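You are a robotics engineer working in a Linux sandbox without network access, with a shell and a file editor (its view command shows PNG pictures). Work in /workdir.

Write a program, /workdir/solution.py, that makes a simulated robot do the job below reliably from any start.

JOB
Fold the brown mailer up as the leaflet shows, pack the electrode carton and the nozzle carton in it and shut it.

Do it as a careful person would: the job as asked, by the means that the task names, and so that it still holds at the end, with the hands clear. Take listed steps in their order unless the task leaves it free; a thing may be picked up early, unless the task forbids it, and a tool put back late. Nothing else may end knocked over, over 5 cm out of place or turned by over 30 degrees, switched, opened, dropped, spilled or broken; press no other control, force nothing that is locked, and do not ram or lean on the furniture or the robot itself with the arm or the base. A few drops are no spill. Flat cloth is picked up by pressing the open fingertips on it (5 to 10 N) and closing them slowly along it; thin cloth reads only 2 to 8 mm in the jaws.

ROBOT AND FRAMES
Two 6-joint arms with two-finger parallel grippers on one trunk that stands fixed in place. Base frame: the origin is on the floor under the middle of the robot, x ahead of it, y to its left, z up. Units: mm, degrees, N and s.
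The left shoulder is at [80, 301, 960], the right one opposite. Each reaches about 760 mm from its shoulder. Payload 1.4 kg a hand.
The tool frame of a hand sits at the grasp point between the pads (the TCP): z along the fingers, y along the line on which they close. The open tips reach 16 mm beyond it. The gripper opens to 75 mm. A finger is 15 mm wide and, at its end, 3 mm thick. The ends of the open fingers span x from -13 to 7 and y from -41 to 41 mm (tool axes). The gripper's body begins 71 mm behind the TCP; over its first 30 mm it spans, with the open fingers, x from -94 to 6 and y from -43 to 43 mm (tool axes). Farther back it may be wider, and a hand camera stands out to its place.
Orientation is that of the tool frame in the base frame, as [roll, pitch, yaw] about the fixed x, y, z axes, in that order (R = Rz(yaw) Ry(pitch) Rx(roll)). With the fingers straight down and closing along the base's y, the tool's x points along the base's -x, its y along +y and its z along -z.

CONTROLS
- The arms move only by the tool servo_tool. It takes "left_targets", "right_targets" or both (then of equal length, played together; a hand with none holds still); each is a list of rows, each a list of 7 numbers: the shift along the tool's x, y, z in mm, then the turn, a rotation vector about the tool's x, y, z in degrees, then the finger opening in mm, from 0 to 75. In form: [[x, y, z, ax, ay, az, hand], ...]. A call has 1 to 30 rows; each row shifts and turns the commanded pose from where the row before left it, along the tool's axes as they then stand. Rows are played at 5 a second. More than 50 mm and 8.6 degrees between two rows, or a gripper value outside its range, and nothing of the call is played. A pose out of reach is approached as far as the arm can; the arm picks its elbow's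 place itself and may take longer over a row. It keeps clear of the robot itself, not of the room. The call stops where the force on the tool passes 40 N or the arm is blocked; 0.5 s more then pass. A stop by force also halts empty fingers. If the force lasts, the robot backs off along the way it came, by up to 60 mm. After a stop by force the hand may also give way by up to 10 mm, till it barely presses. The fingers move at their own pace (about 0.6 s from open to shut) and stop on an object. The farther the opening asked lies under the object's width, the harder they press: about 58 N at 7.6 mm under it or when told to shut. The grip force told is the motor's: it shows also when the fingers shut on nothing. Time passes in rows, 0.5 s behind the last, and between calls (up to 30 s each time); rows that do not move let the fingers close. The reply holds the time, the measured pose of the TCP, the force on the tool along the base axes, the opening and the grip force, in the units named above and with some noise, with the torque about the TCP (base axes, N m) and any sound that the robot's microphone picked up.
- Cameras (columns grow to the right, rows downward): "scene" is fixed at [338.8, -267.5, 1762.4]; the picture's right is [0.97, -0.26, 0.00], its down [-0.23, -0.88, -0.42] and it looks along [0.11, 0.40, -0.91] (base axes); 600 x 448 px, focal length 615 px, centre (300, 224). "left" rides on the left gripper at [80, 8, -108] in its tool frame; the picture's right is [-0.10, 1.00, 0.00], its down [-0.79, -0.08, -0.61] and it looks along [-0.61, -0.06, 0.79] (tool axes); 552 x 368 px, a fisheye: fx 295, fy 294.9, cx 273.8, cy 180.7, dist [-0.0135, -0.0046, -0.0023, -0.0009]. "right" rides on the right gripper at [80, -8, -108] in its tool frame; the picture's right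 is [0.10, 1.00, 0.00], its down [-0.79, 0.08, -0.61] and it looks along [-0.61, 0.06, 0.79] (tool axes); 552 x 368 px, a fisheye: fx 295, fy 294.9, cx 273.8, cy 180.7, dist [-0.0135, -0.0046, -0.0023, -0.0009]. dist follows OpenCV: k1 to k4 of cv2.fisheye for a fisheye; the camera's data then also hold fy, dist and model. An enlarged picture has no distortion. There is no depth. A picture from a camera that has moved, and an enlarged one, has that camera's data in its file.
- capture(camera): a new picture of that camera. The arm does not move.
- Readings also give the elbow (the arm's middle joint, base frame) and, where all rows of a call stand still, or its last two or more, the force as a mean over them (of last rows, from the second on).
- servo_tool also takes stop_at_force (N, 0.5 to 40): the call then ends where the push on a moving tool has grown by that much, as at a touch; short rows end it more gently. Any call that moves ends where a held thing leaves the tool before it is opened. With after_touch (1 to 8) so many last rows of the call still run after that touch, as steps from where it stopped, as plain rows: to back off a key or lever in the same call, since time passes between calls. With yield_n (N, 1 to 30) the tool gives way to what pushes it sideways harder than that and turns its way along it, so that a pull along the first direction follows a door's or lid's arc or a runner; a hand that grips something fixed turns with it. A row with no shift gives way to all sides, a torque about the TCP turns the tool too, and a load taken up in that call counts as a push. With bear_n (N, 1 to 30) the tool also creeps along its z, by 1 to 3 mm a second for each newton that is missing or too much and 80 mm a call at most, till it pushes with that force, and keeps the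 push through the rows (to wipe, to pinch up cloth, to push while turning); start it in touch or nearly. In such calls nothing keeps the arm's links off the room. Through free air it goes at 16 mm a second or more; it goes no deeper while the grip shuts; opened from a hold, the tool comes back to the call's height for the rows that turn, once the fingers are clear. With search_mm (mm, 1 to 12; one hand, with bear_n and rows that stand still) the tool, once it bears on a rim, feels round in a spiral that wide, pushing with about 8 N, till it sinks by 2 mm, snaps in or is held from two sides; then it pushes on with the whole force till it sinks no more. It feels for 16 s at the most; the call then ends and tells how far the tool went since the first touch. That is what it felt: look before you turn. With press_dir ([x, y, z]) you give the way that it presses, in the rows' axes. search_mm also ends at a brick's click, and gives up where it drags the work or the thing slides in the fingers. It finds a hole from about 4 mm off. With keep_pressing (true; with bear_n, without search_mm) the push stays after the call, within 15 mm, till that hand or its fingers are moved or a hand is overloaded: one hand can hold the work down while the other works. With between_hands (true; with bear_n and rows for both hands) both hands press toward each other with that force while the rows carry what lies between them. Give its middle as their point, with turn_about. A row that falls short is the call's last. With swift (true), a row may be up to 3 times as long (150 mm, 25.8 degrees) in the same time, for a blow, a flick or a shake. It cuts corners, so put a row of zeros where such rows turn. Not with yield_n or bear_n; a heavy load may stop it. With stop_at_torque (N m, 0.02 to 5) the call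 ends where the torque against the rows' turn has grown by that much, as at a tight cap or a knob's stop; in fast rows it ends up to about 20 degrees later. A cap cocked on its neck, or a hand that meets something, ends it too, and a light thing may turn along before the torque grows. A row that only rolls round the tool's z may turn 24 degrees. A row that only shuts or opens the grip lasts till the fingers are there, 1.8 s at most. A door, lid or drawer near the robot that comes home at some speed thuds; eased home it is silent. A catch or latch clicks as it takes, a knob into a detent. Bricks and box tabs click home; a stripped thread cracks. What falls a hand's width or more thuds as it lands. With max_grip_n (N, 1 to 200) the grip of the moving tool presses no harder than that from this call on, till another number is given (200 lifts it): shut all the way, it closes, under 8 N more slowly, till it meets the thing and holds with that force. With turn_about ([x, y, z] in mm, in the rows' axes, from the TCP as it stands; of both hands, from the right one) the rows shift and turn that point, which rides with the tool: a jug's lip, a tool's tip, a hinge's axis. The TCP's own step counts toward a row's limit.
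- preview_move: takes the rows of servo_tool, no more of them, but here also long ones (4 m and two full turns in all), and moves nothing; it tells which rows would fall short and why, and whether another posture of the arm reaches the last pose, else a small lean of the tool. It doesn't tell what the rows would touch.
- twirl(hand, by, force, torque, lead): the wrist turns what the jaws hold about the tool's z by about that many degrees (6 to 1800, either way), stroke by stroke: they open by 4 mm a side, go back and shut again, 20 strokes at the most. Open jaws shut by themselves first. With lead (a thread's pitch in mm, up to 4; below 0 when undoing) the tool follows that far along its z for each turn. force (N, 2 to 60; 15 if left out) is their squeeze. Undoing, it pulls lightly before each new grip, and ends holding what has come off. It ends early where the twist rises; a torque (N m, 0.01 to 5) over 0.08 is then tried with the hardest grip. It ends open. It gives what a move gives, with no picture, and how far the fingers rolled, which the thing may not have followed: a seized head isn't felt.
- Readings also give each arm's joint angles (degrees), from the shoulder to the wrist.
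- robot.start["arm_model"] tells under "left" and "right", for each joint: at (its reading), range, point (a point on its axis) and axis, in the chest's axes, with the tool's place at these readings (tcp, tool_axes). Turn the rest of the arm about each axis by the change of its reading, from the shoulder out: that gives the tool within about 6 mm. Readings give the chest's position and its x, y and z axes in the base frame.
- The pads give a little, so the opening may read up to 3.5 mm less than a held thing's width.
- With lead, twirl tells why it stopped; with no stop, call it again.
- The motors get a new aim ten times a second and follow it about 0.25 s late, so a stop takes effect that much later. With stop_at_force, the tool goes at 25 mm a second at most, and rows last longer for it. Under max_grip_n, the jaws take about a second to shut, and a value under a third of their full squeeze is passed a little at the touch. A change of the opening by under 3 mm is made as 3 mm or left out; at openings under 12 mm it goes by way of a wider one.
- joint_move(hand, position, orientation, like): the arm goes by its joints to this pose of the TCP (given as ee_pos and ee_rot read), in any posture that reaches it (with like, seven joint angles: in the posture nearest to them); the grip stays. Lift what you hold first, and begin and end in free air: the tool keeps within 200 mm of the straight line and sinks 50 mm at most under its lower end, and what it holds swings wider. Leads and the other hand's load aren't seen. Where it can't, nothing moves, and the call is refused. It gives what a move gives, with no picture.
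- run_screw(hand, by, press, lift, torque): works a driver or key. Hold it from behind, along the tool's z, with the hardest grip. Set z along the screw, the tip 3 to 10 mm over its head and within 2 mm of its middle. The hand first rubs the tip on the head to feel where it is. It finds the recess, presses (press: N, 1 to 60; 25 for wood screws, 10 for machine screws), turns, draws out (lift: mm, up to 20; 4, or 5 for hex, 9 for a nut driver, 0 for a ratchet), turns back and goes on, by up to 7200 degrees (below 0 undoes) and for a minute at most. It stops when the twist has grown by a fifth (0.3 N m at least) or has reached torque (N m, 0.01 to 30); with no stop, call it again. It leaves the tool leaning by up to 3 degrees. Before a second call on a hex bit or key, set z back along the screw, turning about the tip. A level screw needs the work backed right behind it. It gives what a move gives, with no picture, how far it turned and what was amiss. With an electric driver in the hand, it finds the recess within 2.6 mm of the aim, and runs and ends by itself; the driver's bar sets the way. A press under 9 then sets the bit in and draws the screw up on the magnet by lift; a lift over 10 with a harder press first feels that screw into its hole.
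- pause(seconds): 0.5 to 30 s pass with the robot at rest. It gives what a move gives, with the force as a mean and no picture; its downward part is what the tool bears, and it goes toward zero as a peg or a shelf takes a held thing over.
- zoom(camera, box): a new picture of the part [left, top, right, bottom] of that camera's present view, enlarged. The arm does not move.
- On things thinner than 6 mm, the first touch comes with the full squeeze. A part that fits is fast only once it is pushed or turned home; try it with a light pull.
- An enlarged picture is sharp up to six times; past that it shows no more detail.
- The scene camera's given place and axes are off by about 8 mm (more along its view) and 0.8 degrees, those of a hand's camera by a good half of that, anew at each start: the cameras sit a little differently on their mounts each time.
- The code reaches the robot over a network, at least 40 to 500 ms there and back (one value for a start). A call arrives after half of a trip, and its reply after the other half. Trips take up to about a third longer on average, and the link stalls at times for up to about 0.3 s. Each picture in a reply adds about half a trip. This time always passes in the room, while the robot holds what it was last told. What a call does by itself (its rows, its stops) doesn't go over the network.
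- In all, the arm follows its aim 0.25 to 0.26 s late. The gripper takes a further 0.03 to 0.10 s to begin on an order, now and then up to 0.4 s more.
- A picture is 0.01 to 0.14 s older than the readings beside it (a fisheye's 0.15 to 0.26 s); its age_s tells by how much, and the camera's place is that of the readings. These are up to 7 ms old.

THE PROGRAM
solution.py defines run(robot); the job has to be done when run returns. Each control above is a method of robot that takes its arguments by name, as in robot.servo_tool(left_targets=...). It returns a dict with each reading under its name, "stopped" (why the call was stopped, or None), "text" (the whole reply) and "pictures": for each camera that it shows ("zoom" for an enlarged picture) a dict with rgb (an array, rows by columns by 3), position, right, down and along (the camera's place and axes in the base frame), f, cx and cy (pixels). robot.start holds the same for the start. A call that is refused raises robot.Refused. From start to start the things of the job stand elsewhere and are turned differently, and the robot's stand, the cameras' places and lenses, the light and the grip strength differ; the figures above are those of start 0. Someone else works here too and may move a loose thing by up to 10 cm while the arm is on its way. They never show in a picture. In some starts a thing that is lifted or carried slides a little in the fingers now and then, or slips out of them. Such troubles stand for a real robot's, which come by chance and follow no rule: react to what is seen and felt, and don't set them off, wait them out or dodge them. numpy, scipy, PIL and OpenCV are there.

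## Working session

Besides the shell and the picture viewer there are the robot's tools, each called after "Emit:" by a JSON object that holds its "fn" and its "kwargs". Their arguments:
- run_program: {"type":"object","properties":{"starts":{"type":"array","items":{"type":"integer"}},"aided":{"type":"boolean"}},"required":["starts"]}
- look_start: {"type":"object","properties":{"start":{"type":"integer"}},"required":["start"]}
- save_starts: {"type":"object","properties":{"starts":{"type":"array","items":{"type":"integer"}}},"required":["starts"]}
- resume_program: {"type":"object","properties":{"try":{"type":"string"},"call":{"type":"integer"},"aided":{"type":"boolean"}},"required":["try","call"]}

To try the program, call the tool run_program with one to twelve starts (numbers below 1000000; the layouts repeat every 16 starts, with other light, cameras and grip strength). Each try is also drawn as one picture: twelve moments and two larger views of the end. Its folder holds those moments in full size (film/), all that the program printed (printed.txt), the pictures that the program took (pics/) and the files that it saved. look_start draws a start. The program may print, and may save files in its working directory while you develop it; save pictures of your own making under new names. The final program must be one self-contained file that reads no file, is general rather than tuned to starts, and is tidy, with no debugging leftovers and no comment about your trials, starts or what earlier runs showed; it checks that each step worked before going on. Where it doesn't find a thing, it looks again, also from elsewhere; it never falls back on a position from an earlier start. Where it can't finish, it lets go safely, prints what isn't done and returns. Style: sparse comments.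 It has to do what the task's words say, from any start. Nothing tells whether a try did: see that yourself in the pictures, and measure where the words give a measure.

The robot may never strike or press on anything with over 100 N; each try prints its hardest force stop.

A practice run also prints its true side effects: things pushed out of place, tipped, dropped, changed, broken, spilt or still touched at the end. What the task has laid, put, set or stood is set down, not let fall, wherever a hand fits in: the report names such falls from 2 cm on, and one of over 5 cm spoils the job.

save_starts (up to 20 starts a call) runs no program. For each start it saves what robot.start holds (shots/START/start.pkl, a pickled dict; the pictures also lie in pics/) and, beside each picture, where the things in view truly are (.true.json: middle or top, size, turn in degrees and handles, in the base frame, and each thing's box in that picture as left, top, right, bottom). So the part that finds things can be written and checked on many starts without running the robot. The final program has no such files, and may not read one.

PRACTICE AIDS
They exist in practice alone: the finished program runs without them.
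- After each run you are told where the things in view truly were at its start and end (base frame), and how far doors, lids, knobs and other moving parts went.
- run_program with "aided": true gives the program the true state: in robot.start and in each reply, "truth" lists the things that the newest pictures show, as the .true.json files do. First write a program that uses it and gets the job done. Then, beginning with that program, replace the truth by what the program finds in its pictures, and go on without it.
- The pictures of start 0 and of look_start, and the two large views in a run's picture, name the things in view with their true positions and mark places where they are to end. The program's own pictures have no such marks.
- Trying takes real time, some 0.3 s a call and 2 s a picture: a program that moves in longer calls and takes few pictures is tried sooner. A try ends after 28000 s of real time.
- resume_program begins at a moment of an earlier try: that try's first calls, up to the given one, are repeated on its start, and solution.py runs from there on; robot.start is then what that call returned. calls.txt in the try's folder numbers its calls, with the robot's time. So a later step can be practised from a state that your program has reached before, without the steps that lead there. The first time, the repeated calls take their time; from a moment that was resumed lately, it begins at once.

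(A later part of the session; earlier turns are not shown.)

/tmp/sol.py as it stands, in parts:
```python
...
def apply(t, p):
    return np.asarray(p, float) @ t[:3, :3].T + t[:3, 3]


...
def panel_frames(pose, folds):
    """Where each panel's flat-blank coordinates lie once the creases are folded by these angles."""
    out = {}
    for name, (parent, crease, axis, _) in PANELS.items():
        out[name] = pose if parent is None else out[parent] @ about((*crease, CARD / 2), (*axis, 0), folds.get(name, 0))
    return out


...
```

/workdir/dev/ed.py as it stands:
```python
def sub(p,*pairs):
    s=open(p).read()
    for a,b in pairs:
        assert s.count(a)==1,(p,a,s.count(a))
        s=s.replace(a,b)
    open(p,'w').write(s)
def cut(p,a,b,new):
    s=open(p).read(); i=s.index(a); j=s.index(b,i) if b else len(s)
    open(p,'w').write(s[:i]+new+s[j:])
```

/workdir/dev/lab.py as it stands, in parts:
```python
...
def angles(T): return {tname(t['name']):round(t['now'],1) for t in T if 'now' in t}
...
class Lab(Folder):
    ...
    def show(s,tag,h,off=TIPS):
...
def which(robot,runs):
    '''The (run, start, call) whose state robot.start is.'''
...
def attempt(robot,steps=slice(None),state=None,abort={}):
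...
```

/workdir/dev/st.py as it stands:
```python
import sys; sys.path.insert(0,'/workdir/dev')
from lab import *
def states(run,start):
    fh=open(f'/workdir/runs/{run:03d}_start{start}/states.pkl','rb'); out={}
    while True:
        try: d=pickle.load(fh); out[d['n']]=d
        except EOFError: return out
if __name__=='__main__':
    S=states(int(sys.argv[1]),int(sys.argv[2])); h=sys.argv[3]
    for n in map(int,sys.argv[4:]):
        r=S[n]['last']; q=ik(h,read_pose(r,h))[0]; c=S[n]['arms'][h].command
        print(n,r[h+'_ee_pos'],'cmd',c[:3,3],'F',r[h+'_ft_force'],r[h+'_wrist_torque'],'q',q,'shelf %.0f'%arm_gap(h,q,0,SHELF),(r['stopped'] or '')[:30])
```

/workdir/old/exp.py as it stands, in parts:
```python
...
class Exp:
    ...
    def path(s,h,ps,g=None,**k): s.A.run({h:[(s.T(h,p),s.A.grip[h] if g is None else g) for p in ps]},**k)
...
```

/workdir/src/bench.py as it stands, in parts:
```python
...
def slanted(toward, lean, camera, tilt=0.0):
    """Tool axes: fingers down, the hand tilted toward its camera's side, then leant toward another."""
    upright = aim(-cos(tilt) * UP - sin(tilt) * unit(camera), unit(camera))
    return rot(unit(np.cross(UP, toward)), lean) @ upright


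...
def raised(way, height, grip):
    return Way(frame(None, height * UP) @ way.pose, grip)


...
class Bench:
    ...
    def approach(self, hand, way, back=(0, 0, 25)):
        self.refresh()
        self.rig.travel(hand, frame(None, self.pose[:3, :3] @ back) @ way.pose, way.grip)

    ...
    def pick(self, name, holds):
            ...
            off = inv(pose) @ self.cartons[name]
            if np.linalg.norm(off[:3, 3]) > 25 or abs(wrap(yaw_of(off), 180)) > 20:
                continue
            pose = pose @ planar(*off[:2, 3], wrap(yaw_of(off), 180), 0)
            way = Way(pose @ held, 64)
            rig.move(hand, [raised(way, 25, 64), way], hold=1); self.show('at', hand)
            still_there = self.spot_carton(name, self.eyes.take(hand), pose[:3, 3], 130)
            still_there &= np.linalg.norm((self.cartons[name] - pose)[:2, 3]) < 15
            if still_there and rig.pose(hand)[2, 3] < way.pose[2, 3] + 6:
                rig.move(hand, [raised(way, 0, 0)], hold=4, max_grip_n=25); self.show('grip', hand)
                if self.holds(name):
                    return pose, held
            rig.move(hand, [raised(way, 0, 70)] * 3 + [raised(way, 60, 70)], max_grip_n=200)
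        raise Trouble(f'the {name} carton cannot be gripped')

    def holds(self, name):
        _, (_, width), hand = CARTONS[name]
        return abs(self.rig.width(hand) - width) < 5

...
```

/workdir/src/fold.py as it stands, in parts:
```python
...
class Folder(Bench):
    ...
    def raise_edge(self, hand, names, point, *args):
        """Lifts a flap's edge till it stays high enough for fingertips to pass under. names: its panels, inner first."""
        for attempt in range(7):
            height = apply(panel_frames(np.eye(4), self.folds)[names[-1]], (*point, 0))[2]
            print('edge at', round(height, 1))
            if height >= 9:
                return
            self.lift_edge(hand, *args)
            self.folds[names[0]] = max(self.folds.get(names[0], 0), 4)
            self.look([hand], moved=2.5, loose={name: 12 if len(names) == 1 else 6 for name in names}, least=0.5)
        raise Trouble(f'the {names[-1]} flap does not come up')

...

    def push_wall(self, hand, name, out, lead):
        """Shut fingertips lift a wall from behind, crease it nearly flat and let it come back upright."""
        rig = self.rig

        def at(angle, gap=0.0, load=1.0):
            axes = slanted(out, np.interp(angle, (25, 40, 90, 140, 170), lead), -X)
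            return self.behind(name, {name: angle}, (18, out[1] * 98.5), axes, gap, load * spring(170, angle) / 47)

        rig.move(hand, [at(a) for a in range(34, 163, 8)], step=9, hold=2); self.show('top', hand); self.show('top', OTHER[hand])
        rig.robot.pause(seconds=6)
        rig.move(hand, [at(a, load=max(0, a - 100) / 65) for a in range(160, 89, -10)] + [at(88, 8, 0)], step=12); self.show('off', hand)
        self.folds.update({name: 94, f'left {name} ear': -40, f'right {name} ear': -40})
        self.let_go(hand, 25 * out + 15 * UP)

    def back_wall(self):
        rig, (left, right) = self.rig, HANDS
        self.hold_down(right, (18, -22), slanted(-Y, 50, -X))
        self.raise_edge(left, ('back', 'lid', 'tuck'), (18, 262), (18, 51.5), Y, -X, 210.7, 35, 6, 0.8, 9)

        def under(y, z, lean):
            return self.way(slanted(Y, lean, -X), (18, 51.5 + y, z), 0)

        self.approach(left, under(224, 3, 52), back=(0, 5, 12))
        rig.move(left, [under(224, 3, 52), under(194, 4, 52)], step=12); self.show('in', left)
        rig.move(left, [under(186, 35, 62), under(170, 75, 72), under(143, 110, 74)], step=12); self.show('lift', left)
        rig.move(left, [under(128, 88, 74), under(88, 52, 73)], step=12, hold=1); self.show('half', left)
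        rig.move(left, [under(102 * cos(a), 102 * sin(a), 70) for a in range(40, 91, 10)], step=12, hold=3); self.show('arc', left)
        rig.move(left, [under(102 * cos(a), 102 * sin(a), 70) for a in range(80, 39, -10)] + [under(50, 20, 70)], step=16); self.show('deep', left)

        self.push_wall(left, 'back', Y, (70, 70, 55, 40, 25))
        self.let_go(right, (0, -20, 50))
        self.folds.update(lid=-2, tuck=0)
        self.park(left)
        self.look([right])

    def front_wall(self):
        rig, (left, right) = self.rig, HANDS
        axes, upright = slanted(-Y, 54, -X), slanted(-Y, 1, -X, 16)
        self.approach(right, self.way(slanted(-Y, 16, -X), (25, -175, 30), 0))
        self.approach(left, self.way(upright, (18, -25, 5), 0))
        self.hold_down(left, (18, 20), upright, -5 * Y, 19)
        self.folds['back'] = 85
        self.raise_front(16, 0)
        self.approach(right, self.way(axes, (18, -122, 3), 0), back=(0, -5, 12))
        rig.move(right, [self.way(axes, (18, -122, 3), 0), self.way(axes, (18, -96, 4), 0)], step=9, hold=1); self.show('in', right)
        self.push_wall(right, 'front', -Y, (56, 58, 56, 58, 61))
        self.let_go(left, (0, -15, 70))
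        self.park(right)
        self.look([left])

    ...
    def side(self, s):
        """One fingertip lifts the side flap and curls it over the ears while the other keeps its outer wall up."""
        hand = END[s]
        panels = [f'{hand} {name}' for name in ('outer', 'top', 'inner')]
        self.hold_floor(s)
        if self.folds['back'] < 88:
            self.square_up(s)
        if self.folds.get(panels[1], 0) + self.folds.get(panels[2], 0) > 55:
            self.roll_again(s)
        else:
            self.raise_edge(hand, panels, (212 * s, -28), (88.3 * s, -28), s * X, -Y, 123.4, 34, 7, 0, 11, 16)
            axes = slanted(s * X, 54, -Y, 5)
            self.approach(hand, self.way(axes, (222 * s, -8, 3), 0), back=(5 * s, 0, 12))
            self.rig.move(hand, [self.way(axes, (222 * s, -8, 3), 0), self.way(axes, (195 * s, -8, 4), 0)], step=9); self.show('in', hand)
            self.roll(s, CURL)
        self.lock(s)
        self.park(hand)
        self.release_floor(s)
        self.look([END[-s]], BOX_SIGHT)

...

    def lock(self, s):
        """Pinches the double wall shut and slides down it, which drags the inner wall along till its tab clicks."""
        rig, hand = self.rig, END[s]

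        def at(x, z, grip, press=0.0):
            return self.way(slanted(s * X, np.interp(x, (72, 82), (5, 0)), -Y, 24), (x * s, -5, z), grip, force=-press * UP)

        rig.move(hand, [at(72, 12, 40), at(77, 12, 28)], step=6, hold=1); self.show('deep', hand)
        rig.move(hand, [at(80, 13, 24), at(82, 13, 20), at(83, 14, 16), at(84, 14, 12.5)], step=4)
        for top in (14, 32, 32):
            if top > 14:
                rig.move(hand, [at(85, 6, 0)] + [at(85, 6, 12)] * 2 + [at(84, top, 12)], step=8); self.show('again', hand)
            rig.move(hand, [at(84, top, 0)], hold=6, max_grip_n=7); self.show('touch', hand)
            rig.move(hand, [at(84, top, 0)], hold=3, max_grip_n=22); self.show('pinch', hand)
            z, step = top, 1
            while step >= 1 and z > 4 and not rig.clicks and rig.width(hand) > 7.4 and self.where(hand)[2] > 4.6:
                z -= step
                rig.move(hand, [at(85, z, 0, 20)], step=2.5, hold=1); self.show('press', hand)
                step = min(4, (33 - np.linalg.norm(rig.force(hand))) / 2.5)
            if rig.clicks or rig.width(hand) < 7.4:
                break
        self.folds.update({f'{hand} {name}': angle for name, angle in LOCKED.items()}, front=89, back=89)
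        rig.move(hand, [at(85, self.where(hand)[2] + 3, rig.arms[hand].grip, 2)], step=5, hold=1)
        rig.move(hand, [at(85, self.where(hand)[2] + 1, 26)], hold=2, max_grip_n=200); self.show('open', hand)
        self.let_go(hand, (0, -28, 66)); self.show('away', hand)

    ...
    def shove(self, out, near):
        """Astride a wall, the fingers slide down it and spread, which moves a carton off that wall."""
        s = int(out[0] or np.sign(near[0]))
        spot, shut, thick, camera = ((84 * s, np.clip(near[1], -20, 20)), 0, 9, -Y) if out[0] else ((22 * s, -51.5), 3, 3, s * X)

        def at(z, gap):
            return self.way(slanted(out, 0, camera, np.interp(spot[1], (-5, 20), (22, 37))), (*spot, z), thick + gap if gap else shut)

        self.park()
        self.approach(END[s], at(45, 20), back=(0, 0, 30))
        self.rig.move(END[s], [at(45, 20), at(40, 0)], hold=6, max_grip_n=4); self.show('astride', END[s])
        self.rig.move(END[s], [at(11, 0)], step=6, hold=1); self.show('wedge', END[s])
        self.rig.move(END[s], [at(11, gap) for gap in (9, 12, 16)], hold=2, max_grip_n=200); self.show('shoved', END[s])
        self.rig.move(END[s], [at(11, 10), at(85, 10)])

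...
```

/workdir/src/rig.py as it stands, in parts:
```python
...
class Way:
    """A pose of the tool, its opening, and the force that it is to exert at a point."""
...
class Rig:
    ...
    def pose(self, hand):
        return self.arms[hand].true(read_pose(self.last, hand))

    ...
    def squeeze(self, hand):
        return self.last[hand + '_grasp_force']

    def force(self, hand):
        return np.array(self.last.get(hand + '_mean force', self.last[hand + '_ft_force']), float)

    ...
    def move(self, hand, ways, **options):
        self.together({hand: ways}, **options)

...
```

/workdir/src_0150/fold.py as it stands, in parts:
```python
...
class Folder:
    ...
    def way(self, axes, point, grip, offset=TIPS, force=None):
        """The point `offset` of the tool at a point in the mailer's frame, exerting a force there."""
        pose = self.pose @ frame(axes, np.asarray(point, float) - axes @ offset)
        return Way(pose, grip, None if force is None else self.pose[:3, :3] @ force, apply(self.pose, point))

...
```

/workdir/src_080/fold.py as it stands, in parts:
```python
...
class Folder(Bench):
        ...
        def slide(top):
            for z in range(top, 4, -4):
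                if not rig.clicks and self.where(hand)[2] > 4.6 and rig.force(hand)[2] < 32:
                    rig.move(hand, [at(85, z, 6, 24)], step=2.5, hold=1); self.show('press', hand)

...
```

Emit:
{"fn": "resume_program", "kwargs": {"try": "runs/086_start85", "call": 166, "aided": true}}

```text
start 85: the program ran to its end; ended at 381 s after 14 calls; force stops 0; side effects: none; picture: runs/090_start85/film.png
truly, at the start (base frame, mm): brown mailer middle [306.0, 29.0, 741.0], turned -108.0 degrees; electrode carton middle [262.0, 405.0, 748.0], turned -146.0 degrees; brown mailer inside top [309.0, 28.0, 743.0], turned -108.0 degrees; nozzle carton middle [319.0, -223.0, 748.0], turned -38.0 degrees; brown mailer left inner wall middle [361.0, 203.0, 741.0], turned to -0.0 degrees (shut 90.0, open 0.0); brown mailer right outer wall middle [270.0, -84.0, 741.0], turned to -0.0 degrees (shut 90.0, open 0.0); brown mailer left wall top middle [351.0, 173.0, 741.0], turned to -0.0 degrees (shut 90.0, open 0.0); brown mailer right front ear middle [197.0, -50.0, 741.0], turned to -0.0 degrees (shut 90.0, open 0.0); brown mailer right wall top middle [260.0, -115.0, 741.0], turned to -0.0 degrees (shut 90.0, open 0.0); brown mailer left outer wall middle [341.0, 141.0, 741.0], turned to -0.0 degrees (shut 90.0, open 0.0); brown mailer front wall middle [229.0, 53.0, 741.0], turned to 0.0 degrees (shut 90.0, open 0.0); brown mailer left front ear middle [262.0, 155.0, 741.0], turned to -0.0 degrees (shut 90.0, open 0.0); brown mailer right back ear middle [349.0, -97.0, 741.0], turned to 0.0 degrees (shut 90.0, open 0.0); brown mailer right inner wall middle [251.0, -145.0, 741.0], turned to -0.0 degrees (shut 90.0, open 0.0); brown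 mailer back wall middle [383.0, 4.0, 741.0], turned to -0.0 degrees (shut 90.0, open 0.0); brown mailer left back ear middle [414.0, 107.0, 741.0], turned to 0.0 degrees (shut 90.0, open 0.0)
truly, at the end (base frame, mm): brown mailer middle [324.0, -47.0, 742.0], turned -5.0 degrees; electrode carton middle [418.0, 376.0, 748.0], turned 179.0 degrees; brown mailer inside top [324.0, -43.0, 743.0], turned -5.0 degrees; nozzle carton middle [402.0, -393.0, 748.0], turned -1.0 degrees; brown mailer left front ear middle [210.0, -115.0, 751.0], turned to 0.2 degrees (shut 90.0, open 0.0); brown mailer front wall middle [316.0, -126.0, 751.0], turned to 19.2 degrees (shut 90.0, open 0.0)
truly, parts that move: brown mailer left inner wall turns from 90 (shut) to 0 (open) degrees: -0 at the start, -0 to -0 on the way, -0 at the end; brown mailer right outer wall turns from 90 (shut) to 0 (open) degrees: -0 at the start, -0 to 0.1 on the way, 0.1 at the end; brown mailer left wall top turns from 90 (shut) to 0 (open) degrees: -0 at the start, -0 to 0.1 on the way, 0.1 at the end; brown mailer right front ear turns from 90 (shut) to 0 (open) degrees: -0 at the start, -0 to 0.2 on the way, 0.2 at the end; brown mailer right wall top turns from 90 (shut) to 0 (open) degrees: -0 at the start, -0 to 0.8 on the way, 0.8 at the end; brown mailer left outer wall turns from 90 (shut) to 0 (open) degrees: -0 at the start, -0 to -0 on the way, -0 at the end; brown mailer front wall turns from 90 (shut) to 0 (open) degrees: 0 at the start, 0 to 19.8 on the way, 19.2 at the end; brown mailer left front ear turns from 90 (shut) to 0 (open) degrees: -0 at the start, -0 to 0.2 on the way, 0.2 at the end
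NameError: name 'Rotation' is not defined 180 381
ABORTS []
172 parked left [-0.29 -0.47  0.25 -0.06 -0.02 -0.29] [-1.71  0.36  1.02] 364.4
172 parked right [-0.43  0.32 -0.37  0.09 -0.09 -0.63] [-0.7  -2.43  0.06] 364.4
174 out left [-0.29 -0.93  0.97 -0.12 -0.11 -0.13] [-3.93 -0.13  1.33] 368.5
174 out right [-0.04  0.35  0.13 -0.28  0.02  0.26] [-0.3   0.02 -2.33] 368.5
176 home left [-0.29  0.22 -0.54  0.36  0.01 -0.2 ] [-0.51  1.76  1.32] 372.6
176 home right [-0.03  0.51 -0.35 -0.11 -0.09 -0.13] [ 1.4  -1.53 -0.94] 372.6
178 out left [ 1.39 -1.88 -0.53  2.3  -1.67  0.55] [  2.37 -12.83  12.53] 376.6
178 out right [-1.03  1.37 -2.26  0.86  1.64  0.17] [  3.6  -12.08   1.07] 376.6
180 home left [ 0.64 -1.01 -0.8   2.37 -1.75 -0.57] [ 2.29 -9.24  8.12] 380.7
180 home right [ 0.41  0.55 -2.62  1.07  1.49  1.21] [ 3.8  -6.93  8.46] 380.7
Traceback (most recent call last):
  File "/workdir/dev/lab.py", line 131, in attempt
    if callable(steps): steps(J)
                        ~~~~~^^^
  File "solution.py", line 18, in t
    J.park(); print(rig.last['text'][-500:]); bias(J,'anchored')
    ~~~~~~^^
  File "/workdir/src/bench.py", line 78, in park
    self.rig.park(hand)
    ~~~~~~~~~~~~~^^^^^^
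  File "/workdir/src/rig.py", line 254, in park
    orientation=Rotation.from_matrix(arm.command[:3, :3]).as_euler('xyz', degrees=True).tolist())
                ^^^^^^^^
NameError: name 'Rotation' is not defined
```

```bash
cd /workdir; sed -i 's/orientation=Rotation.from_matrix/orientation=Ro.from_matrix/' src/rig.py
```

```text
(no output)
```

Emit:
{"fn": "resume_program", "kwargs": {"try": "runs/086_start85", "call": 166, "aided": true}}

```text
start 85: the program ran to its end; ended at 399 s after 24 calls; force stops 0; side effects: none; picture: runs/091_start85/film.png
truly, at the start (base frame, mm): brown mailer middle [306.0, 29.0, 741.0], turned -108.0 degrees; electrode carton middle [262.0, 405.0, 748.0], turned -146.0 degrees; brown mailer inside top [309.0, 28.0, 743.0], turned -108.0 degrees; nozzle carton middle [319.0, -223.0, 748.0], turned -38.0 degrees; brown mailer left inner wall middle [361.0, 203.0, 741.0], turned to -0.0 degrees (shut 90.0, open 0.0); brown mailer right outer wall middle [270.0, -84.0, 741.0], turned to -0.0 degrees (shut 90.0, open 0.0); brown mailer left wall top middle [351.0, 173.0, 741.0], turned to -0.0 degrees (shut 90.0, open 0.0); brown mailer right front ear middle [197.0, -50.0, 741.0], turned to -0.0 degrees (shut 90.0, open 0.0); brown mailer right wall top middle [260.0, -115.0, 741.0], turned to -0.0 degrees (shut 90.0, open 0.0); brown mailer left outer wall middle [341.0, 141.0, 741.0], turned to -0.0 degrees (shut 90.0, open 0.0); brown mailer front wall middle [229.0, 53.0, 741.0], turned to 0.0 degrees (shut 90.0, open 0.0); brown mailer left front ear middle [262.0, 155.0, 741.0], turned to -0.0 degrees (shut 90.0, open 0.0); brown mailer right back ear middle [349.0, -97.0, 741.0], turned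 to 0.0 degrees (shut 90.0, open 0.0); brown mailer right inner wall middle [251.0, -145.0, 741.0], turned to -0.0 degrees (shut 90.0, open 0.0); brown mailer back wall middle [383.0, 4.0, 741.0], turned to -0.0 degrees (shut 90.0, open 0.0); brown mailer left back ear middle [414.0, 107.0, 741.0], turned to 0.0 degrees (shut 90.0, open 0.0)
truly, at the end (base frame, mm): brown mailer middle [324.0, -47.0, 741.0], turned -5.0 degrees; electrode carton middle [418.0, 376.0, 748.0], turned 179.0 degrees; brown mailer inside top [324.0, -43.0, 743.0], turned -5.0 degrees; nozzle carton middle [402.0, -393.0, 748.0], turned -1.0 degrees; brown mailer left front ear middle [210.0, -115.0, 751.0], turned to 0.2 degrees (shut 90.0, open 0.0); brown mailer front wall middle [316.0, -126.0, 751.0], turned to 19.2 degrees (shut 90.0, open 0.0)
truly, parts that move: brown mailer left inner wall turns from 90 (shut) to 0 (open) degrees: -0 at the start, -0 to -0 on the way, -0 at the end; brown mailer right outer wall turns from 90 (shut) to 0 (open) degrees: -0 at the start, -0 to 0.1 on the way, 0.1 at the end; brown mailer left wall top turns from 90 (shut) to 0 (open) degrees: -0 at the start, -0 to 0.1 on the way, 0.1 at the end; brown mailer right front ear turns from 90 (shut) to 0 (open) degrees: -0 at the start, -0 to 0.2 on the way, 0.2 at the end; brown mailer right wall top turns from 90 (shut) to 0 (open) degrees: -0 at the start, -0 to 0.8 on the way, 0.8 at the end; brown mailer left outer wall turns from 90 (shut) to 0 (open) degrees: -0 at the start, -0 to -0 on the way, 0 at the end; brown mailer front wall turns from 90 (shut) to 0 (open) degrees: 0 at the start, 0 to 19.8 on the way, 19.2 at the end; brown mailer left front ear turns from 90 (shut) to 0 (open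) degrees: -0 at the start, -0 to 0.2 on the way, 0.2 at the end
done 190 399
ABORTS []
172 parked left [-0.46 -0.08 -0.2   0.13 -0.31 -0.56] [-0.91  1.46  1.12] 364.2
172 parked right [-0.29 -0.01 -0.04 -0.25  0.2  -0.39] [-0.8  -2.33  0.06] 364.2
174 out left [-0.23 -0.67  0.53  0.26  0.06 -0.28] [-3.53  0.37  1.63] 368.4
174 out right [ 0.12  0.16  0.39 -0.53  0.23  0.42] [-0.3   0.42 -2.43] 368.4
176 home left [-0.22  0.08 -0.46  0.23 -0.08 -0.42] [-0.01  1.66  1.52] 372.7
176 home right [ 0.02  0.58 -0.25 -0.23  0.04 -0.08] [ 1.3  -1.63 -1.64] 372.7
178 out left [ 1.46 -1.71 -0.94  2.74 -1.58  0.62] [  2.77 -12.83  13.23] 376.7
178 out right [-0.94  1.27 -2.11  0.82  1.64  0.26] [  3.3  -11.38   1.07] 376.7
180 home left [ 0.72 -0.68 -1.03  2.45 -1.66 -0.39] [ 2.89 -8.94  7.62] 380.8
180 home right [ 0.48  0.52 -2.59  1.02  1.58  1.28] [ 3.9  -6.93  8.46] 380.8
force: 35.3
left_joint angles: [-49.3, 5.3, 0.0, 105.5, 65.3, 88.8, -23.2]
left_elbow: [89.0, 334.0, 1222.9]
right_ee_pos: [213.9, -507.2, 952.4]
right_ee_rot: [-179.5, -0.6, 155.1]
right_ft_force: [-2.3, 1.7, -2.3]
right_wrist_torque: [0.0, -0.05, -0.03]
right_grip_width: 0.0
right_grasp_force: 39.7
right_joint angles: [-49.0, 6.2, 0.0, 104.4, 69.7, 90.7, -24.1]
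right_elbow: [92.0, -337.0, 1221.9]
chest position: [-0.2, 0.1, 960.3]
chest axes: [[1.0, 0.0, 0.0], [0.0, 1.0, 0.0], [0.0, 0.0, 1.0]]
182 anchored left [-0.04  0.15 -0.42  0.43 -0.26 -0.15] [ 0.49 -0.14  1.12] 382.9
182 anchored right [-0.03  0.19 -0.11  0.13  0.08  0.27] [-0.2  -0.03 -0.24] 382.9
184 out left [ 0.37  0.04  0.02 -0.15  0.12  0.33] [ 1.07 -1.63 -0.37] 387.1
184 out right [-0.12  0.22  0.58 -0.69  0.13  0.28] [-1.3  -0.28 -3.43] 387.1
186 home left [ 0.22 -0.21 -0.2   0.22  0.04  0.02] [ 0.79 -0.54  1.82] 391.1
186 home right [-0.27 -0.19 -0.12  0.32  0.   -0.37] [-1.6  -0.43  1.46] 391.1
188 out left [-0.35  0.29 -0.36  0.08 -0.12 -0.2 ] [ 0.67  2.07 -0.17] 395.2
188 out right [-0.19  0.04 -0.15  0.22  0.03  0.11] [-0.4  -0.88  0.47] 395.2
190 home left [-0.22  0.52 -0.8   0.32  0.   -0.33] [0.59 2.66 1.02] 399.2
190 home right [-0.16  0.02 -0.72  0.71  0.   -0.36] [-0.4  -1.03  3.06] 399.2
```

```bash
cd /workdir; cat > dev/edges.py <<'E'
import sys; sys.path.insert(0,'/workdir/dev')
from st import *
import re
out={'back':[],'front':[],'side':[]}
for d in sorted(glob.glob('/workdir/runs/*_start*')):
    run,st=map(int,re.findall(r'(\d+)_start(\d+)',d)[0])
    if run<int(sys.argv[1]) or not os.path.exists(d+'/states.pkl') or not os.path.exists(d+'/log.txt'): continue
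    L=open(d+'/log.txt').read().split('\n'); S=None; step=''
    for i,l in enumerate(L):
        if l.startswith('=='): step=l
        if l.startswith('edge at') and i+1<len(L) and re.match(r'\d+ in ',L[i+1]):
            S=S or states(run,st); n=int(L[i+1].split()[0]); A={}
            for k in range(n-12,n): A.update(angles(S[k]['last'].get('truth',[])) if k in S else {})
            kind='back' if 'back' in step else 'front' if 'front' in step else 'side'; s=-1 if 'left' in step else 1
            name,pt={'back':('tuck',(18,262,0)),'front':('front',(25,-111,0)),'side':(END[s]+' inner',(212*s,-28,0))}[kind]
            out[kind].append((float(l.split()[2]),round(apply(panel_frames(np.eye(4),A)[name],pt)[2],1),int(re.findall(r'(-?\d+)\]',L[i+1])[0])))
for k,v in out.items(): print(k,' '.join('%.0f/%.0f/%d'%x for x in sorted(v,key=lambda x:x[1])))
E
python3 dev/edges.py 76
```

```text
back 24/19/3 24/19/2 23/23/4 23/23/2 23/23/3 24/23/3 23/24/4 23/24/3 25/24/4 24/24/3 23/25/3 16/25/3 25/26/5 24/26/3 24/26/5 24/26/4 24/26/2 24/26/3 25/26/3 26/26/3 25/27/2 26/27/3 25/27/3 26/27/3 28/27/3 26/27/2 27/27/2 26/28/4 25/28/4 28/28/3 26/28/3 26/28/2 26/28/4 27/28/2 29/30/3 52/58/4 211/210/3
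front 13/13/1 14/14/2 14/15/2 15/15/2 14/15/3 14/15/2 15/15/2 15/16/4 15/16/3 15/16/2 16/16/3 15/16/3 16/16/4 15/16/2 15/16/3 14/16/3 15/16/2 15/16/2 16/16/3 21/16/4 16/17/3 16/17/2 16/17/2 16/17/3 15/17/3 16/17/3 16/17/2 15/17/3 17/17/3 16/17/4 16/17/2 18/17/3 17/17/4 20/18/3 18/18/4 18/20/5 58/58/1 58/58/2 60/59/1 59/59/2 60/60/2
side 24/0/3 27/0/2 19/0/3 28/0/3 16/0/2 19/0/4 14/0/2 16/0/4 15/0/3 29/0/3 39/0/3 24/1/5 18/1/3 24/1/2 19/1/2 26/1/3 16/1/2 21/1/4 11/5/3 15/7/3 10/8/2 11/10/5 10/11/1 12/11/6 15/11/3 11/11/4 11/12/4 13/13/3 22/13/3 12/13/3 13/13/3 16/14/5 10/14/3 14/14/4 12/14/3 14/14/2 11/14/3 14/14/3 20/14/2 14/14/4 12/14/4 14/14/4 14/14/5 13/14/4 14/14/5 13/14/4 19/15/3 14/15/3 21/15/2 15/15/3 13/15/2 15/15/5 15/15/4 18/15/3 16/15/3 21/15/3 16/15/5 16/16/4 14/16/3 17/16/3 25/16/2 16/16/6 16/16/3 16/16/2 20/16/3 16/16/3 16/16/5 16/16/3 15/16/2 12/17/3 16/17/3 16/17/4 16/17/4 18/17/2 17/17/2 11/17/2 23/18/4 17/18/3 18/18/5 18/18/5 16/19/2 14/19/4 19/19/2 18/19/2 18/19/4 19/20/5 18/20/2 16/20/3 19/21/2 19/22/2 21/22/3 25/24/11 71/71/4 66/71/3 74/74/7 74/75/2 79/75/6 75/75/1 77/75/3 78/78/3 105/104/2
```

```bash
cd /workdir; cat > solution.py <<'E'
import sys; sys.path.insert(0,'/workdir/dev')
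from lab import *
def t_pinch(J):
    rig=J.rig; s=-1; hand='left'
    def at(x, z, grip, press=0.0):
        return J.way(slanted(s * X, np.interp(x, (72, 82), (5, 0)), -Y, 24), (x * s, -5, z), grip, force=-press * UP)
    rig.move(hand, [at(80, 13, 24), at(82, 13, 20), at(83, 14, 16), at(84, 14, 12.5)], step=4); J.show('12',hand)
    R={}
    for rep in range(7):
      for g,m,o in ((7.5,200,12.5),(7,200,12.5),(6.5,200,12.5),(0,20,12.5),(0,2,12.5),(7,200,16)):
        rig.move(hand,[at(85,14,o)],hold=2,max_grip_n=200)
        rig.move(hand,[at(85,14,g)],hold=5,max_grip_n=m); R.setdefault((g,m,o),[]).append(round(rig.squeeze(hand)))
    J.show('end',hand)
    for k,v in R.items(): print(k,v)
def run(robot):
    st=which(robot,[(86,94,254),(83,73,244),(80,63,241)])
    attempt(robot,t_pinch,st)
E
```

```text
(no output)
```

Emit:
{"fn": "resume_program", "kwargs": {"try": "runs/086_start94", "call": 254, "aided": true}}

```text
start 94: the program ran to its end; ended at 688 s after 86 calls; force stops 0; side effects: sp box is still touched; sp box left side is still touched; sp box left inner is still touched; picture: runs/092_start94/film.png
truly, at the start (base frame, mm): brown mailer middle [374.0, 60.0, 741.0], turned -86.0 degrees; electrode carton middle [340.0, 415.0, 748.0], turned 61.0 degrees; brown mailer inside top [378.0, 61.0, 743.0], turned -86.0 degrees; nozzle carton middle [440.0, -198.0, 748.0], turned 62.0 degrees; brown mailer left front ear middle [286.0, 161.0, 741.0], turned to -0.0 degrees (shut 90.0, open 0.0); brown mailer left outer wall middle [365.0, 178.0, 741.0], turned to -0.0 degrees (shut 90.0, open 0.0); brown mailer left wall top middle [362.0, 211.0, 741.0], turned to -0.0 degrees (shut 90.0, open 0.0); brown mailer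 left inner wall middle [360.0, 243.0, 741.0], turned to -0.0 degrees (shut 90.0, open 0.0); brown mailer front wall middle [293.0, 54.0, 741.0], turned to 0.0 degrees (shut 90.0, open 0.0); brown mailer left back ear middle [445.0, 174.0, 741.0], turned to 0.0 degrees (shut 90.0, open 0.0); brown mailer back wall middle [455.0, 67.0, 741.0], turned to -0.0 degrees (shut 90.0, open 0.0); brown mailer right front ear middle [303.0, -53.0, 741.0], turned to -0.0 degrees (shut 90.0, open 0.0); brown mailer left lid wing middle [526.0, 171.0, 741.0], turned to 0.0 degrees (shut 90.0, open 0.0); brown mailer right outer wall middle [383.0, -57.0, 741.0], turned to -0.0 degrees (shut 90.0, open 0.0); brown mailer right inner wall middle [388.0, -122.0, 741.0], turned to -0.0 degrees (shut 90.0, open 0.0); brown mailer lid middle [534.0, 73.0, 741.0], turned to -0.0 degrees (shut 90.0, open 0.0)
truly, at the end (base frame, mm): brown mailer middle [400.0, -8.0, 741.0], turned -91.0 degrees; electrode carton middle [408.0, 380.0, 748.0], turned -1.0 degrees; nozzle carton middle [396.0, -395.0, 748.0], turned -1.0 degrees; brown mailer left outer wall middle [401.0, 80.0, 771.0], turned to 90.0 degrees (shut 90.0, open 0.0); brown mailer left inner wall middle [401.0, 74.0, 774.0], turned to 110.8 degrees (shut 90.0, open 0.0); brown mailer left front ear middle [368.0, 77.0, 772.0], turned to 89.5 degrees (shut 90.0, open 0.0); brown mailer left wall top middle [401.0, 77.0, 802.0], turned to 69.2 degrees (shut 90.0, open 0.0); brown mailer right front ear middle [367.0, -95.0, 772.0], turned to 85.6 degrees (shut 90.0, open 0.0); brown mailer right back ear middle [430.0, -95.0, 771.0], turned to 86.0 degrees (shut 90.0, open 0.0); brown mailer front wall middle [345.0, -8.0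, 770.0], turned to 83.2 degrees (shut 90.0, open 0.0); brown mailer right outer wall middle [399.0, -126.0, 742.0], turned to 0.3 degrees (shut 90.0, open 0.0); brown mailer back wall middle [454.0, -9.0, 771.0], turned to 85.5 degrees (shut 90.0, open 0.0); brown mailer right wall top middle [398.0, -159.0, 742.0], turned to -0.1 degrees (shut 90.0, open 0.0); brown mailer left lid wing middle [462.0, 90.0, 850.0], turned to 0.0 degrees (shut 90.0, open 0.0); brown mailer lid middle [461.0, -9.0, 850.0], turned to -1.5 degrees (shut 90.0, open 0.0); brown mailer right lid wing middle [460.0, -107.0, 850.0], turned to 0.2 degrees (shut 90.0, open 0.0)
truly, parts that move: brown mailer left front ear turns from 90 (shut) to 0 (open) degrees: -0 at the start, -0 to 89.7 on the way, 89.5 at the end; brown mailer left outer wall turns from 90 (shut) to 0 (open) degrees: -0 at the start, -0 to 90.2 on the way, 90 at the end; brown mailer left wall top turns from 90 (shut) to 0 (open) degrees: -0 at the start, -0 to 89.7 on the way, 69.2 at the end; brown mailer left inner wall turns from 90 (shut) to 0 (open) degrees: -0 at the start, -0 to 111.6 on the way, 110.8 at the end; brown mailer front wall turns from 90 (shut) to 0 (open) degrees: 0 at the start, 0 to 83.6 on the way, 83.2 at the end; brown mailer left back ear turns from 90 (shut) to 0 (open) degrees: 0 at the start, 0 to 0 on the way, 0 at the end; brown mailer back wall turns from 90 (shut) to 0 (open) degrees: -0 at the start, -0 to 86.7 on the way, 85.5 at the end; brown mailer right front ear turns from 90 (shut) to 0 (open) degrees: -0 at the start, -0 to 86 on the way, 85.6 at the end
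done 340 688
ABORTS []
INTERRUPTED stopped in row 4 (left hand): the held thing left the tool; the commanded pose is now the measured one []
INTERRUPTED stopped in row 4 (left hand): the held thing left the tool; the commanded pose is now the measured one []
256 12 l [-82  -1  15] [0 0 2] g13.7/0  Linner=109.1 Ltop=69.4 back=86.4
340 end l [-83  -4  13] [0 0 0] g9.0/14 2,2/0/0 Linner=110.8 back=85.5
(7.5, 200, 12.5) [12, 20, 18, 16, 11, 38, 12]
(7, 200, 12.5) [17, 36, 39, 37, 17, 38, 16]
(6.5, 200, 12.5) [39, 30, 30, 36, 18, 31, 18]
(0, 20, 12.5) [25, 30, 25, 26, 24, 29, 20]
(0, 2, 12.5) [33, 1, 4, 4, 1, 1, 4]
(7, 200, 16) [38, 17, 15, 37, 16, 37, 14]
```

Emit:
{"fn": "resume_program", "kwargs": {"try": "runs/083_start73", "call": 244, "aided": true}}

```text
start 73: the program ran to its end; ended at 768 s after 86 calls; force stops 0; side effects: sp box is still touched; sp box left side is still touched; sp box left inner is still touched; picture: runs/093_start73/film.png
truly, at the start (base frame, mm): brown mailer middle [399.0, -125.0, 741.0], turned -9.0 degrees; electrode carton middle [424.0, 269.0, 748.0], turned 83.0 degrees; brown mailer inside top [400.0, -121.0, 743.0], turned -9.0 degrees; nozzle carton middle [288.0, -336.0, 748.0], turned -141.0 degrees; brown mailer left front ear middle [281.0, -187.0, 741.0], turned to -0.0 degrees (shut 90.0, open 0.0); brown mailer front wall middle [386.0, -204.0, 741.0], turned to 0.0 degrees (shut 90.0, open 0.0); brown mailer left outer wall middle [282.0, -106.0, 741.0], turned to -0.0 degrees (shut 90.0, open 0.0); brown mailer left wall top middle [250.0, -101.0, 741.0], turned to -0.0 degrees (shut 90.0, open 0.0); brown mailer left inner wall middle [218.0, -96.0, 741.0], turned to -0.0 degrees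 (shut 90.0, open 0.0); brown mailer right front ear middle [493.0, -220.0, 741.0], turned to -0.0 degrees (shut 90.0, open 0.0); brown mailer left back ear middle [305.0, -29.0, 741.0], turned to 0.0 degrees (shut 90.0, open 0.0); brown mailer back wall middle [412.0, -45.0, 741.0], turned to -0.0 degrees (shut 90.0, open 0.0); brown mailer right outer wall middle [516.0, -143.0, 741.0], turned to -0.0 degrees (shut 90.0, open 0.0); brown mailer right wall top middle [548.0, -148.0, 741.0], turned to -0.0 degrees (shut 90.0, open 0.0); brown mailer right back ear middle [518.0, -63.0, 741.0], turned to 0.0 degrees (shut 90.0, open 0.0); brown mailer right inner wall middle [580.0, -153.0, 741.0], turned to -0.0 degrees (shut 90.0, open 0.0)
truly, at the end (base frame, mm): brown mailer middle [397.0, 1.0, 742.0], turned -89.0 degrees; electrode carton middle [406.0, 386.0, 748.0], turned -1.0 degrees; brown mailer inside top [401.0, 1.0, 743.0], turned -89.0 degrees; nozzle carton middle [410.0, -391.0, 748.0], turned 180.0 degrees; brown mailer left outer wall middle [396.0, 89.0, 771.0], turned to 90.3 degrees (shut 90.0, open 0.0); brown mailer left inner wall middle [396.0, 83.0, 774.0], turned to 111.6 degrees (shut 90.0, open 0.0); brown mailer left front ear middle [364.0, 85.0, 772.0], turned to 89.8 degrees (shut 90.0, open 0.0); brown mailer left wall top middle [396.0, 85.0, 802.0], turned to 68.4 degrees (shut 90.0, open 0.0); brown mailer right front ear middle [366.0, -85.0, 772.0], turned to 87.7 degrees (shut 90.0, open 0.0); brown mailer right back ear middle [429.0, -87.0, 771.0], turned to 82.0 degrees (shut 90.0, open 0.0); brown mailer front wall middle [342.0, 0.0, 770.0], turned to 83.2 degrees (shut 90.0, open 0.0); brown mailer right outer wall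 middle [399.0, -117.0, 742.0], turned to 0.4 degrees (shut 90.0, open 0.0); brown mailer back wall middle [450.0, 1.0, 771.0], turned to 87.6 degrees (shut 90.0, open 0.0); brown mailer right wall top middle [399.0, -150.0, 742.0], turned to -0.1 degrees (shut 90.0, open 0.0); brown mailer left lid wing middle [454.0, 100.0, 851.0], turned to 0.5 degrees (shut 90.0, open 0.0); brown mailer lid middle [455.0, 2.0, 850.0], turned to -2.4 degrees (shut 90.0, open 0.0)
truly, parts that move: brown mailer left front ear turns from 90 (shut) to 0 (open) degrees: -0 at the start, -0 to 89.8 on the way, 89.8 at the end; brown mailer front wall turns from 90 (shut) to 0 (open) degrees: 0 at the start, 0 to 83.3 on the way, 83.2 at the end; brown mailer left outer wall turns from 90 (shut) to 0 (open) degrees: -0 at the start, -0 to 90.3 on the way, 90.3 at the end; brown mailer left wall top turns from 90 (shut) to 0 (open) degrees: -0 at the start, -0 to 88 on the way, 68.4 at the end; brown mailer left inner wall turns from 90 (shut) to 0 (open) degrees: -0 at the start, -0 to 111.7 on the way, 111.6 at the end; brown mailer right front ear turns from 90 (shut) to 0 (open) degrees: -0 at the start, -0 to 88.1 on the way, 87.7 at the end; brown mailer left back ear turns from 90 (shut) to 0 (open) degrees: 0 at the start, 0 to 0 on the way, 0 at the end; brown mailer back wall turns from 90 (shut) to 0 (open) degrees: -0 at the start, -0 to 88.5 on the way, 87.6 at the end
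done 330 768
ABORTS []
INTERRUPTED stopped in row 4 (left hand): the held thing left the tool; the commanded pose is now the measured one []
INTERRUPTED stopped in row 4 (left hand): the held thing left the tool; the commanded pose is now the measured one []
246 12 l [-85  -8  12] [ 1  1 -1] g13.6/0  Linner=106.7 Ltop=69.7
330 end l [-86  -7  14] [0 1 1] g8.7/32 0,2/-1/0 Linner=111.6 Ltop=68.4 back=87.6 lid=-2.4
(7.5, 200, 12.5) [32, 33, 33, 33, 29, 28, 32]
(7, 200, 12.5) [27, 34, 34, 27, 24, 32, 27]
(6.5, 200, 12.5) [35, 34, 28, 35, 36, 37, 26]
(0, 20, 12.5) [21, 21, 21, 22, 34, 29, 20]
(0, 2, 12.5) [6, 5, 33, 6, 33, 0, 32]
(7, 200, 16) [33, 33, 35, 35, 34, 34, 32]
```

```bash
cd /workdir; python3 - <<'E'
import sys; sys.path.insert(0,'dev')
from ed import *
sub('src/fold.py',
("            if height >= 9:\n","            if height >= 10:\n"),
("""        self.approach(left, under(224, 3, 52), back=(0, 5, 12))
        rig.move(left, [under(224, 3, 52), under(194, 4, 52)], step=12)""","""        self.approach(left, under(224, 7, 52), back=(0, 5, 12))
        rig.move(left, [under(224, 7, 52), under(194, 7, 52)], step=12)"""),
("""        self.approach(right, self.way(axes, (18, -122, 3), 0), back=(0, -5, 12))
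        rig.move(right, [self.way(axes, (18, -122, 3), 0), self.way(axes, (18, -96, 4), 0)], step=9, hold=1)""",
"""        self.approach(right, self.way(axes, (18, -122, 6), 0), back=(0, -5, 12))
        rig.move(right, [self.way(axes, (18, y, 6), 0) for y in (-122, -96)], step=9, hold=1)"""),
("""            self.approach(hand, self.way(axes, (222 * s, -8, 3), 0), back=(5 * s, 0, 12))
            self.rig.move(hand, [self.way(axes, (222 * s, -8, 3), 0), self.way(axes, (195 * s, -8, 4), 0)], step=9)""",
"""            self.approach(hand, self.way(axes, (222 * s, -8, 5.5), 0), back=(5 * s, 0, 12))
            self.rig.move(hand, [self.way(axes, (x * s, -8, 5.5), 0) for x in (222, 195)], step=9)"""),
("def push_wall(self, hand, name, out, lead):","def push_wall(self, hand, name, out, lead, top):"),
("[at(a) for a in range(34, 163, 8)]","[at(a) for a in (*range(34, 147, 8), *range(150, top + 1, 4))]"),
("for a in range(160, 89, -10)]","for a in range(top - 2, 85, -10)]"),
("(70, 70, 55, 40, 25))","(70, 70, 55, 40, 25), 162)"),
("(56, 58, 56, 58, 61))","(56, 58, 56, 58, 61), 158)"),
("""    def lock(self, s):
""","""    def pinch(self, hand, way, force):
        \"\"\"Shuts the fingers on a wall lightly enough for them to slide. If the jaws overshoot, they begin again.\"\"\"
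        for _ in range(7):
            self.rig.move(hand, [Way(way.pose, 12.5)], hold=2, max_grip_n=200)
            self.rig.move(hand, [way], hold=6, max_grip_n=force); self.show('pinch', hand)
            if self.rig.squeeze(hand) < force + 8:
                return

    def lock(self, s):
"""),
("""            rig.move(hand, [at(84, top, 0)], hold=6, max_grip_n=7); self.show('touch', hand)
            rig.move(hand, [at(84, top, 0)], hold=3, max_grip_n=22); self.show('pinch', hand)
""","""            self.pinch(hand, at(84, top, 0), 19)
"""),
("""        self.rig.move(END[s], [at(45, 20), at(40, 0)], hold=6, max_grip_n=4); self.show('astride', END[s])
""","""        self.rig.move(END[s], [at(45, 20), at(40, 10)])
        self.pinch(END[s], at(40, 0), 3)
"""),
)
sub('src/bench.py',
("""            if still_there and rig.pose(hand)[2, 3] < way.pose[2, 3] + 6:
                rig.move(hand, [raised(way, 0, 0)], hold=4, max_grip_n=25); self.show('grip', hand)
                if self.holds(name):
                    return pose, held
            rig.move(hand, [raised(way, 0, 70)] * 3 + [raised(way, 60, 70)], max_grip_n=200)
""","""            if still_there and rig.pose(hand)[2, 3] < way.pose[2, 3] + 7 and rig.force(hand)[2] < 10:
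                rig.move(hand, [raised(way, 0, 0)], hold=4, max_grip_n=25); self.show('grip', hand)
                if self.holds(name):
                    return pose, held
                rig.move(hand, [way], hold=3, max_grip_n=200)
            rig.move(hand, [raised(way, 25, 64), raised(way, 60, 70)])
"""))
E
grep -n "range(top - 2" src/fold.py; sed -n '/def pinch/,/def press_ridge/p' src/fold.py; cat dev/dry2.py | head -60
```

```text
69:        rig.move(hand, [at(a, load=max(0, a - 100) / 65) for a in range(top - 2, 85, -10)] + [at(88, 8, 0)], step=12); self.show('off', hand)
    def pinch(self, hand, way, force):
        """Shuts the fingers on a wall lightly enough for them to slide. If the jaws overshoot, they begin again."""
        for _ in range(7):
            self.rig.move(hand, [Way(way.pose, 12.5)], hold=2, max_grip_n=200)
            self.rig.move(hand, [way], hold=6, max_grip_n=force); self.show('pinch', hand)
            if self.rig.squeeze(hand) < force + 8:
                return

    def lock(self, s):
        """Pinches the double wall shut and slides down it, which drags the inner wall along till its tab clicks."""
        rig, hand = self.rig, END[s]

        def at(x, z, grip, press=0.0):
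            return self.way(slanted(s * X, np.interp(x, (72, 82), (5, 0)), -Y, 24), (x * s, -5, z), grip, force=-press * UP)

        rig.move(hand, [at(72, 12, 40), at(77, 12, 28)], step=6, hold=1); self.show('deep', hand)
        rig.move(hand, [at(80, 13, 24), at(82, 13, 20), at(83, 14, 16), at(84, 14, 12.5)], step=4)
        for top in (14, 32, 32):
            if top > 14:
                rig.move(hand, [at(85, 6, 0)] + [at(85, 6, 12)] * 2 + [at(84, top, 12)], step=8); self.show('again', hand)
            self.pinch(hand, at(84, top, 0), 19)
            z, step = top, 1
            while step >= 1 and z > 4 and not rig.clicks and rig.width(hand) > 7.4 and self.where(hand)[2] > 4.6:
                z -= step
                rig.move(hand, [at(85, z, 0, 20)], step=2.5, hold=1); self.show('press', hand)
                step = min(4, (33 - np.linalg.norm(rig.force(hand))) / 2.5)
            if rig.clicks or rig.width(hand) < 7.4:
                break
        self.folds.update({f'{hand} {name}': angle for name, angle in LOCKED.items()}, front=89, back=89)
        rig.move(hand, [at(85, self.where(hand)[2] + 3, rig.arms[hand].grip, 2)], step=5, hold=1)
        rig.move(hand, [at(85, self.where(hand)[2] + 1, 26)], hold=2, max_grip_n=200); self.show('open', hand)
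        self.let_go(hand, (0, -28, 66)); self.show('away', hand)

    def press_ridge(self, s):
import sys; sys.path.insert(0,'/workdir/dev')
from lab import *
from dry import Fake,_jf
import io,contextlib
Arm.joints_for=lambda s,w:_jf(s,Way(w.pose,w.grip))
class Dry(Lab):
    def show(s,*a): pass
    def learn(s): pass
    def find_blank(s):
        s.pose=true_pose(s.TT); s.park()
    def take_stock(s):
        for n in CARTONS:
            t=thing(s.TT,n+' carton') or thing(s.T2,n+' carton'); s.cartons[n]=planar(*t['centre'][:2],t['yaw'])
        s.fixtures=s.FX
    def survey(s,sights):
        for h in HANDS:
            got=[bool(s.peer(h,apply(s.pose,MIDDLE),*g)) for g in sights]; s.park(h)
            if not all(got): print('DRY: sights',h,got)
        return []
    def spot_carton(s,*a): return True
    def holds(s,n): return True
    def lock(s,k): Lab.lock(s,k); s.rig.clicks=1
    def contents(s,h):
        s.look([h],TOP_SIGHT); s.k=getattr(s,'k',0)+1
        return {n:(np.array([[(0,9,0),(20,-46,0),(-20,-46,0),(72,29,0),(-72,29,0),(0,0,0)][s.k-1]],float),1) for n in CARTONS}
    def look(s,hands=(),sight=None,moved=4,loose=(),least=0):
        if len(s.views(hands,sight,moved))<1+len(hands): print('DRY: no peer')
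        if "tuck" in loose and len(loose)==2: s.folds.update(tuck=105,lid=50)
        elif loose: s.folds[list(loose)[0]]=14 if len(loose)==1 else 6
    def spot_carton(s,*a): return True
    def views(s,*a): return Folder.views(s,*a)
if __name__=='__main__':
    import json,bench
    EDGE={0:309,1:261,2:309,3:309,4:309,5:150,6:210,7:309,8:150,9:210,10:309,11:261}
    os.chdir('/tmp')
    for st in map(int,sys.argv[1:]):
        f=Fake(st); start=pickle.load(open(f'/workdir/shots/{st}/start.pkl','rb')); TT=[]
        for c in ('scene','left','right'):
            j=json.load(open(f'/workdir/shots/{st}/pics/000_{c}.true.json')); TT+=j if isinstance(j,list) else j['things']
        J=begin(f,cls=Dry); J.TT=J.T2=TT; pic=start['pictures']['scene']
        sv=glob.glob(f'/workdir/runs/064_start{st+16}/survey.pkl'); r=start
        if sv: D=pickle.load(open(sv[0],'rb')); pic=D['scene']['pictures']['scene']; r=D['parked']; J.T2=D['scene']['truth']
        v=View(pic,camera_pose(pic),(0,0,0),SHELF_PARTS+[p for h in HANDS for p in arm_parts(h,ik(h,read_pose(r,h))[0],75)]); v.balance(table_cast(v))
        J.X0=float(os.environ.get('X0',0)); J.FX=J.fixtures; J.pose=true_pose(TT); J.take_stock(); J.FX=find_obstacles(v,np.concatenate([mailer_points(J.pose,{})]+[carton_points(*i) for i in J.cartons.items()]))
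        e=EDGE.get(st) or find_edge([v],J.pose); bench.find_edge=lambda *a:e; J.eyes.take=lambda *a:1
        print('== start',st,'edge',e,'foot',J.FX[abs(J.FX[:,1])<170][:,0].min()); t=time.time()
        for what,*step in J.steps():
            out=io.StringIO()
            try:
                with contextlib.redirect_stdout(out): J.achieve(*step)
            except Trouble as x: print(out.getvalue(),what,'TROUBLE',x); break
            notes=[l.replace('DRY: ','') for l in out.getvalue().split('\n') if l.startswith(('DRY','TURN','Looking'))]
            if notes: print(what,round(f.t),*notes)
        print('cpu',round(time.time()-t))
```

```bash
cd /workdir; cat > solution.py <<'E'
import sys; sys.path.insert(0,'/workdir/dev')
from lab import *
def run(robot): attempt(robot,abort={9:['x']})
E
sed -n 1,40p dev/dry.py | grep -n -E 'def |Refused'; timeout 300 python3 dev/dry2.py 1
```

```text
5:    class Refused(Exception): pass
7:    def __init__(s,start):
10:    def place(s,J):
13:    def reply(s):
19:    def servo_tool(s,left_targets=None,right_targets=None,**k):
35:    def pause(s,seconds): s.t+=seconds; return s.reply()
36:    def capture(s,camera): s.n+=1; return {'pictures':{camera:s.start['pictures'][camera]}}
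37:    def zoom(s,camera,box): s.n+=1; return {'pictures':{'zoom':s.start['pictures'][camera]}}
== start 1 edge 261 foot 696.0
laying the mailer out 140 drag {'table': -7} drag {'table': -7}
the right front ear 348 park {'limit': 4}
the left side wall 461 lock {'other': 11}
the right side wall 525 lock {'other': 11}
packing the nozzle carton 725 peer {'limit': 4} peer {'limit': 4}
the left wing and the tuck flap 852 bend_tuck {'other': 9}
cpu 41
```

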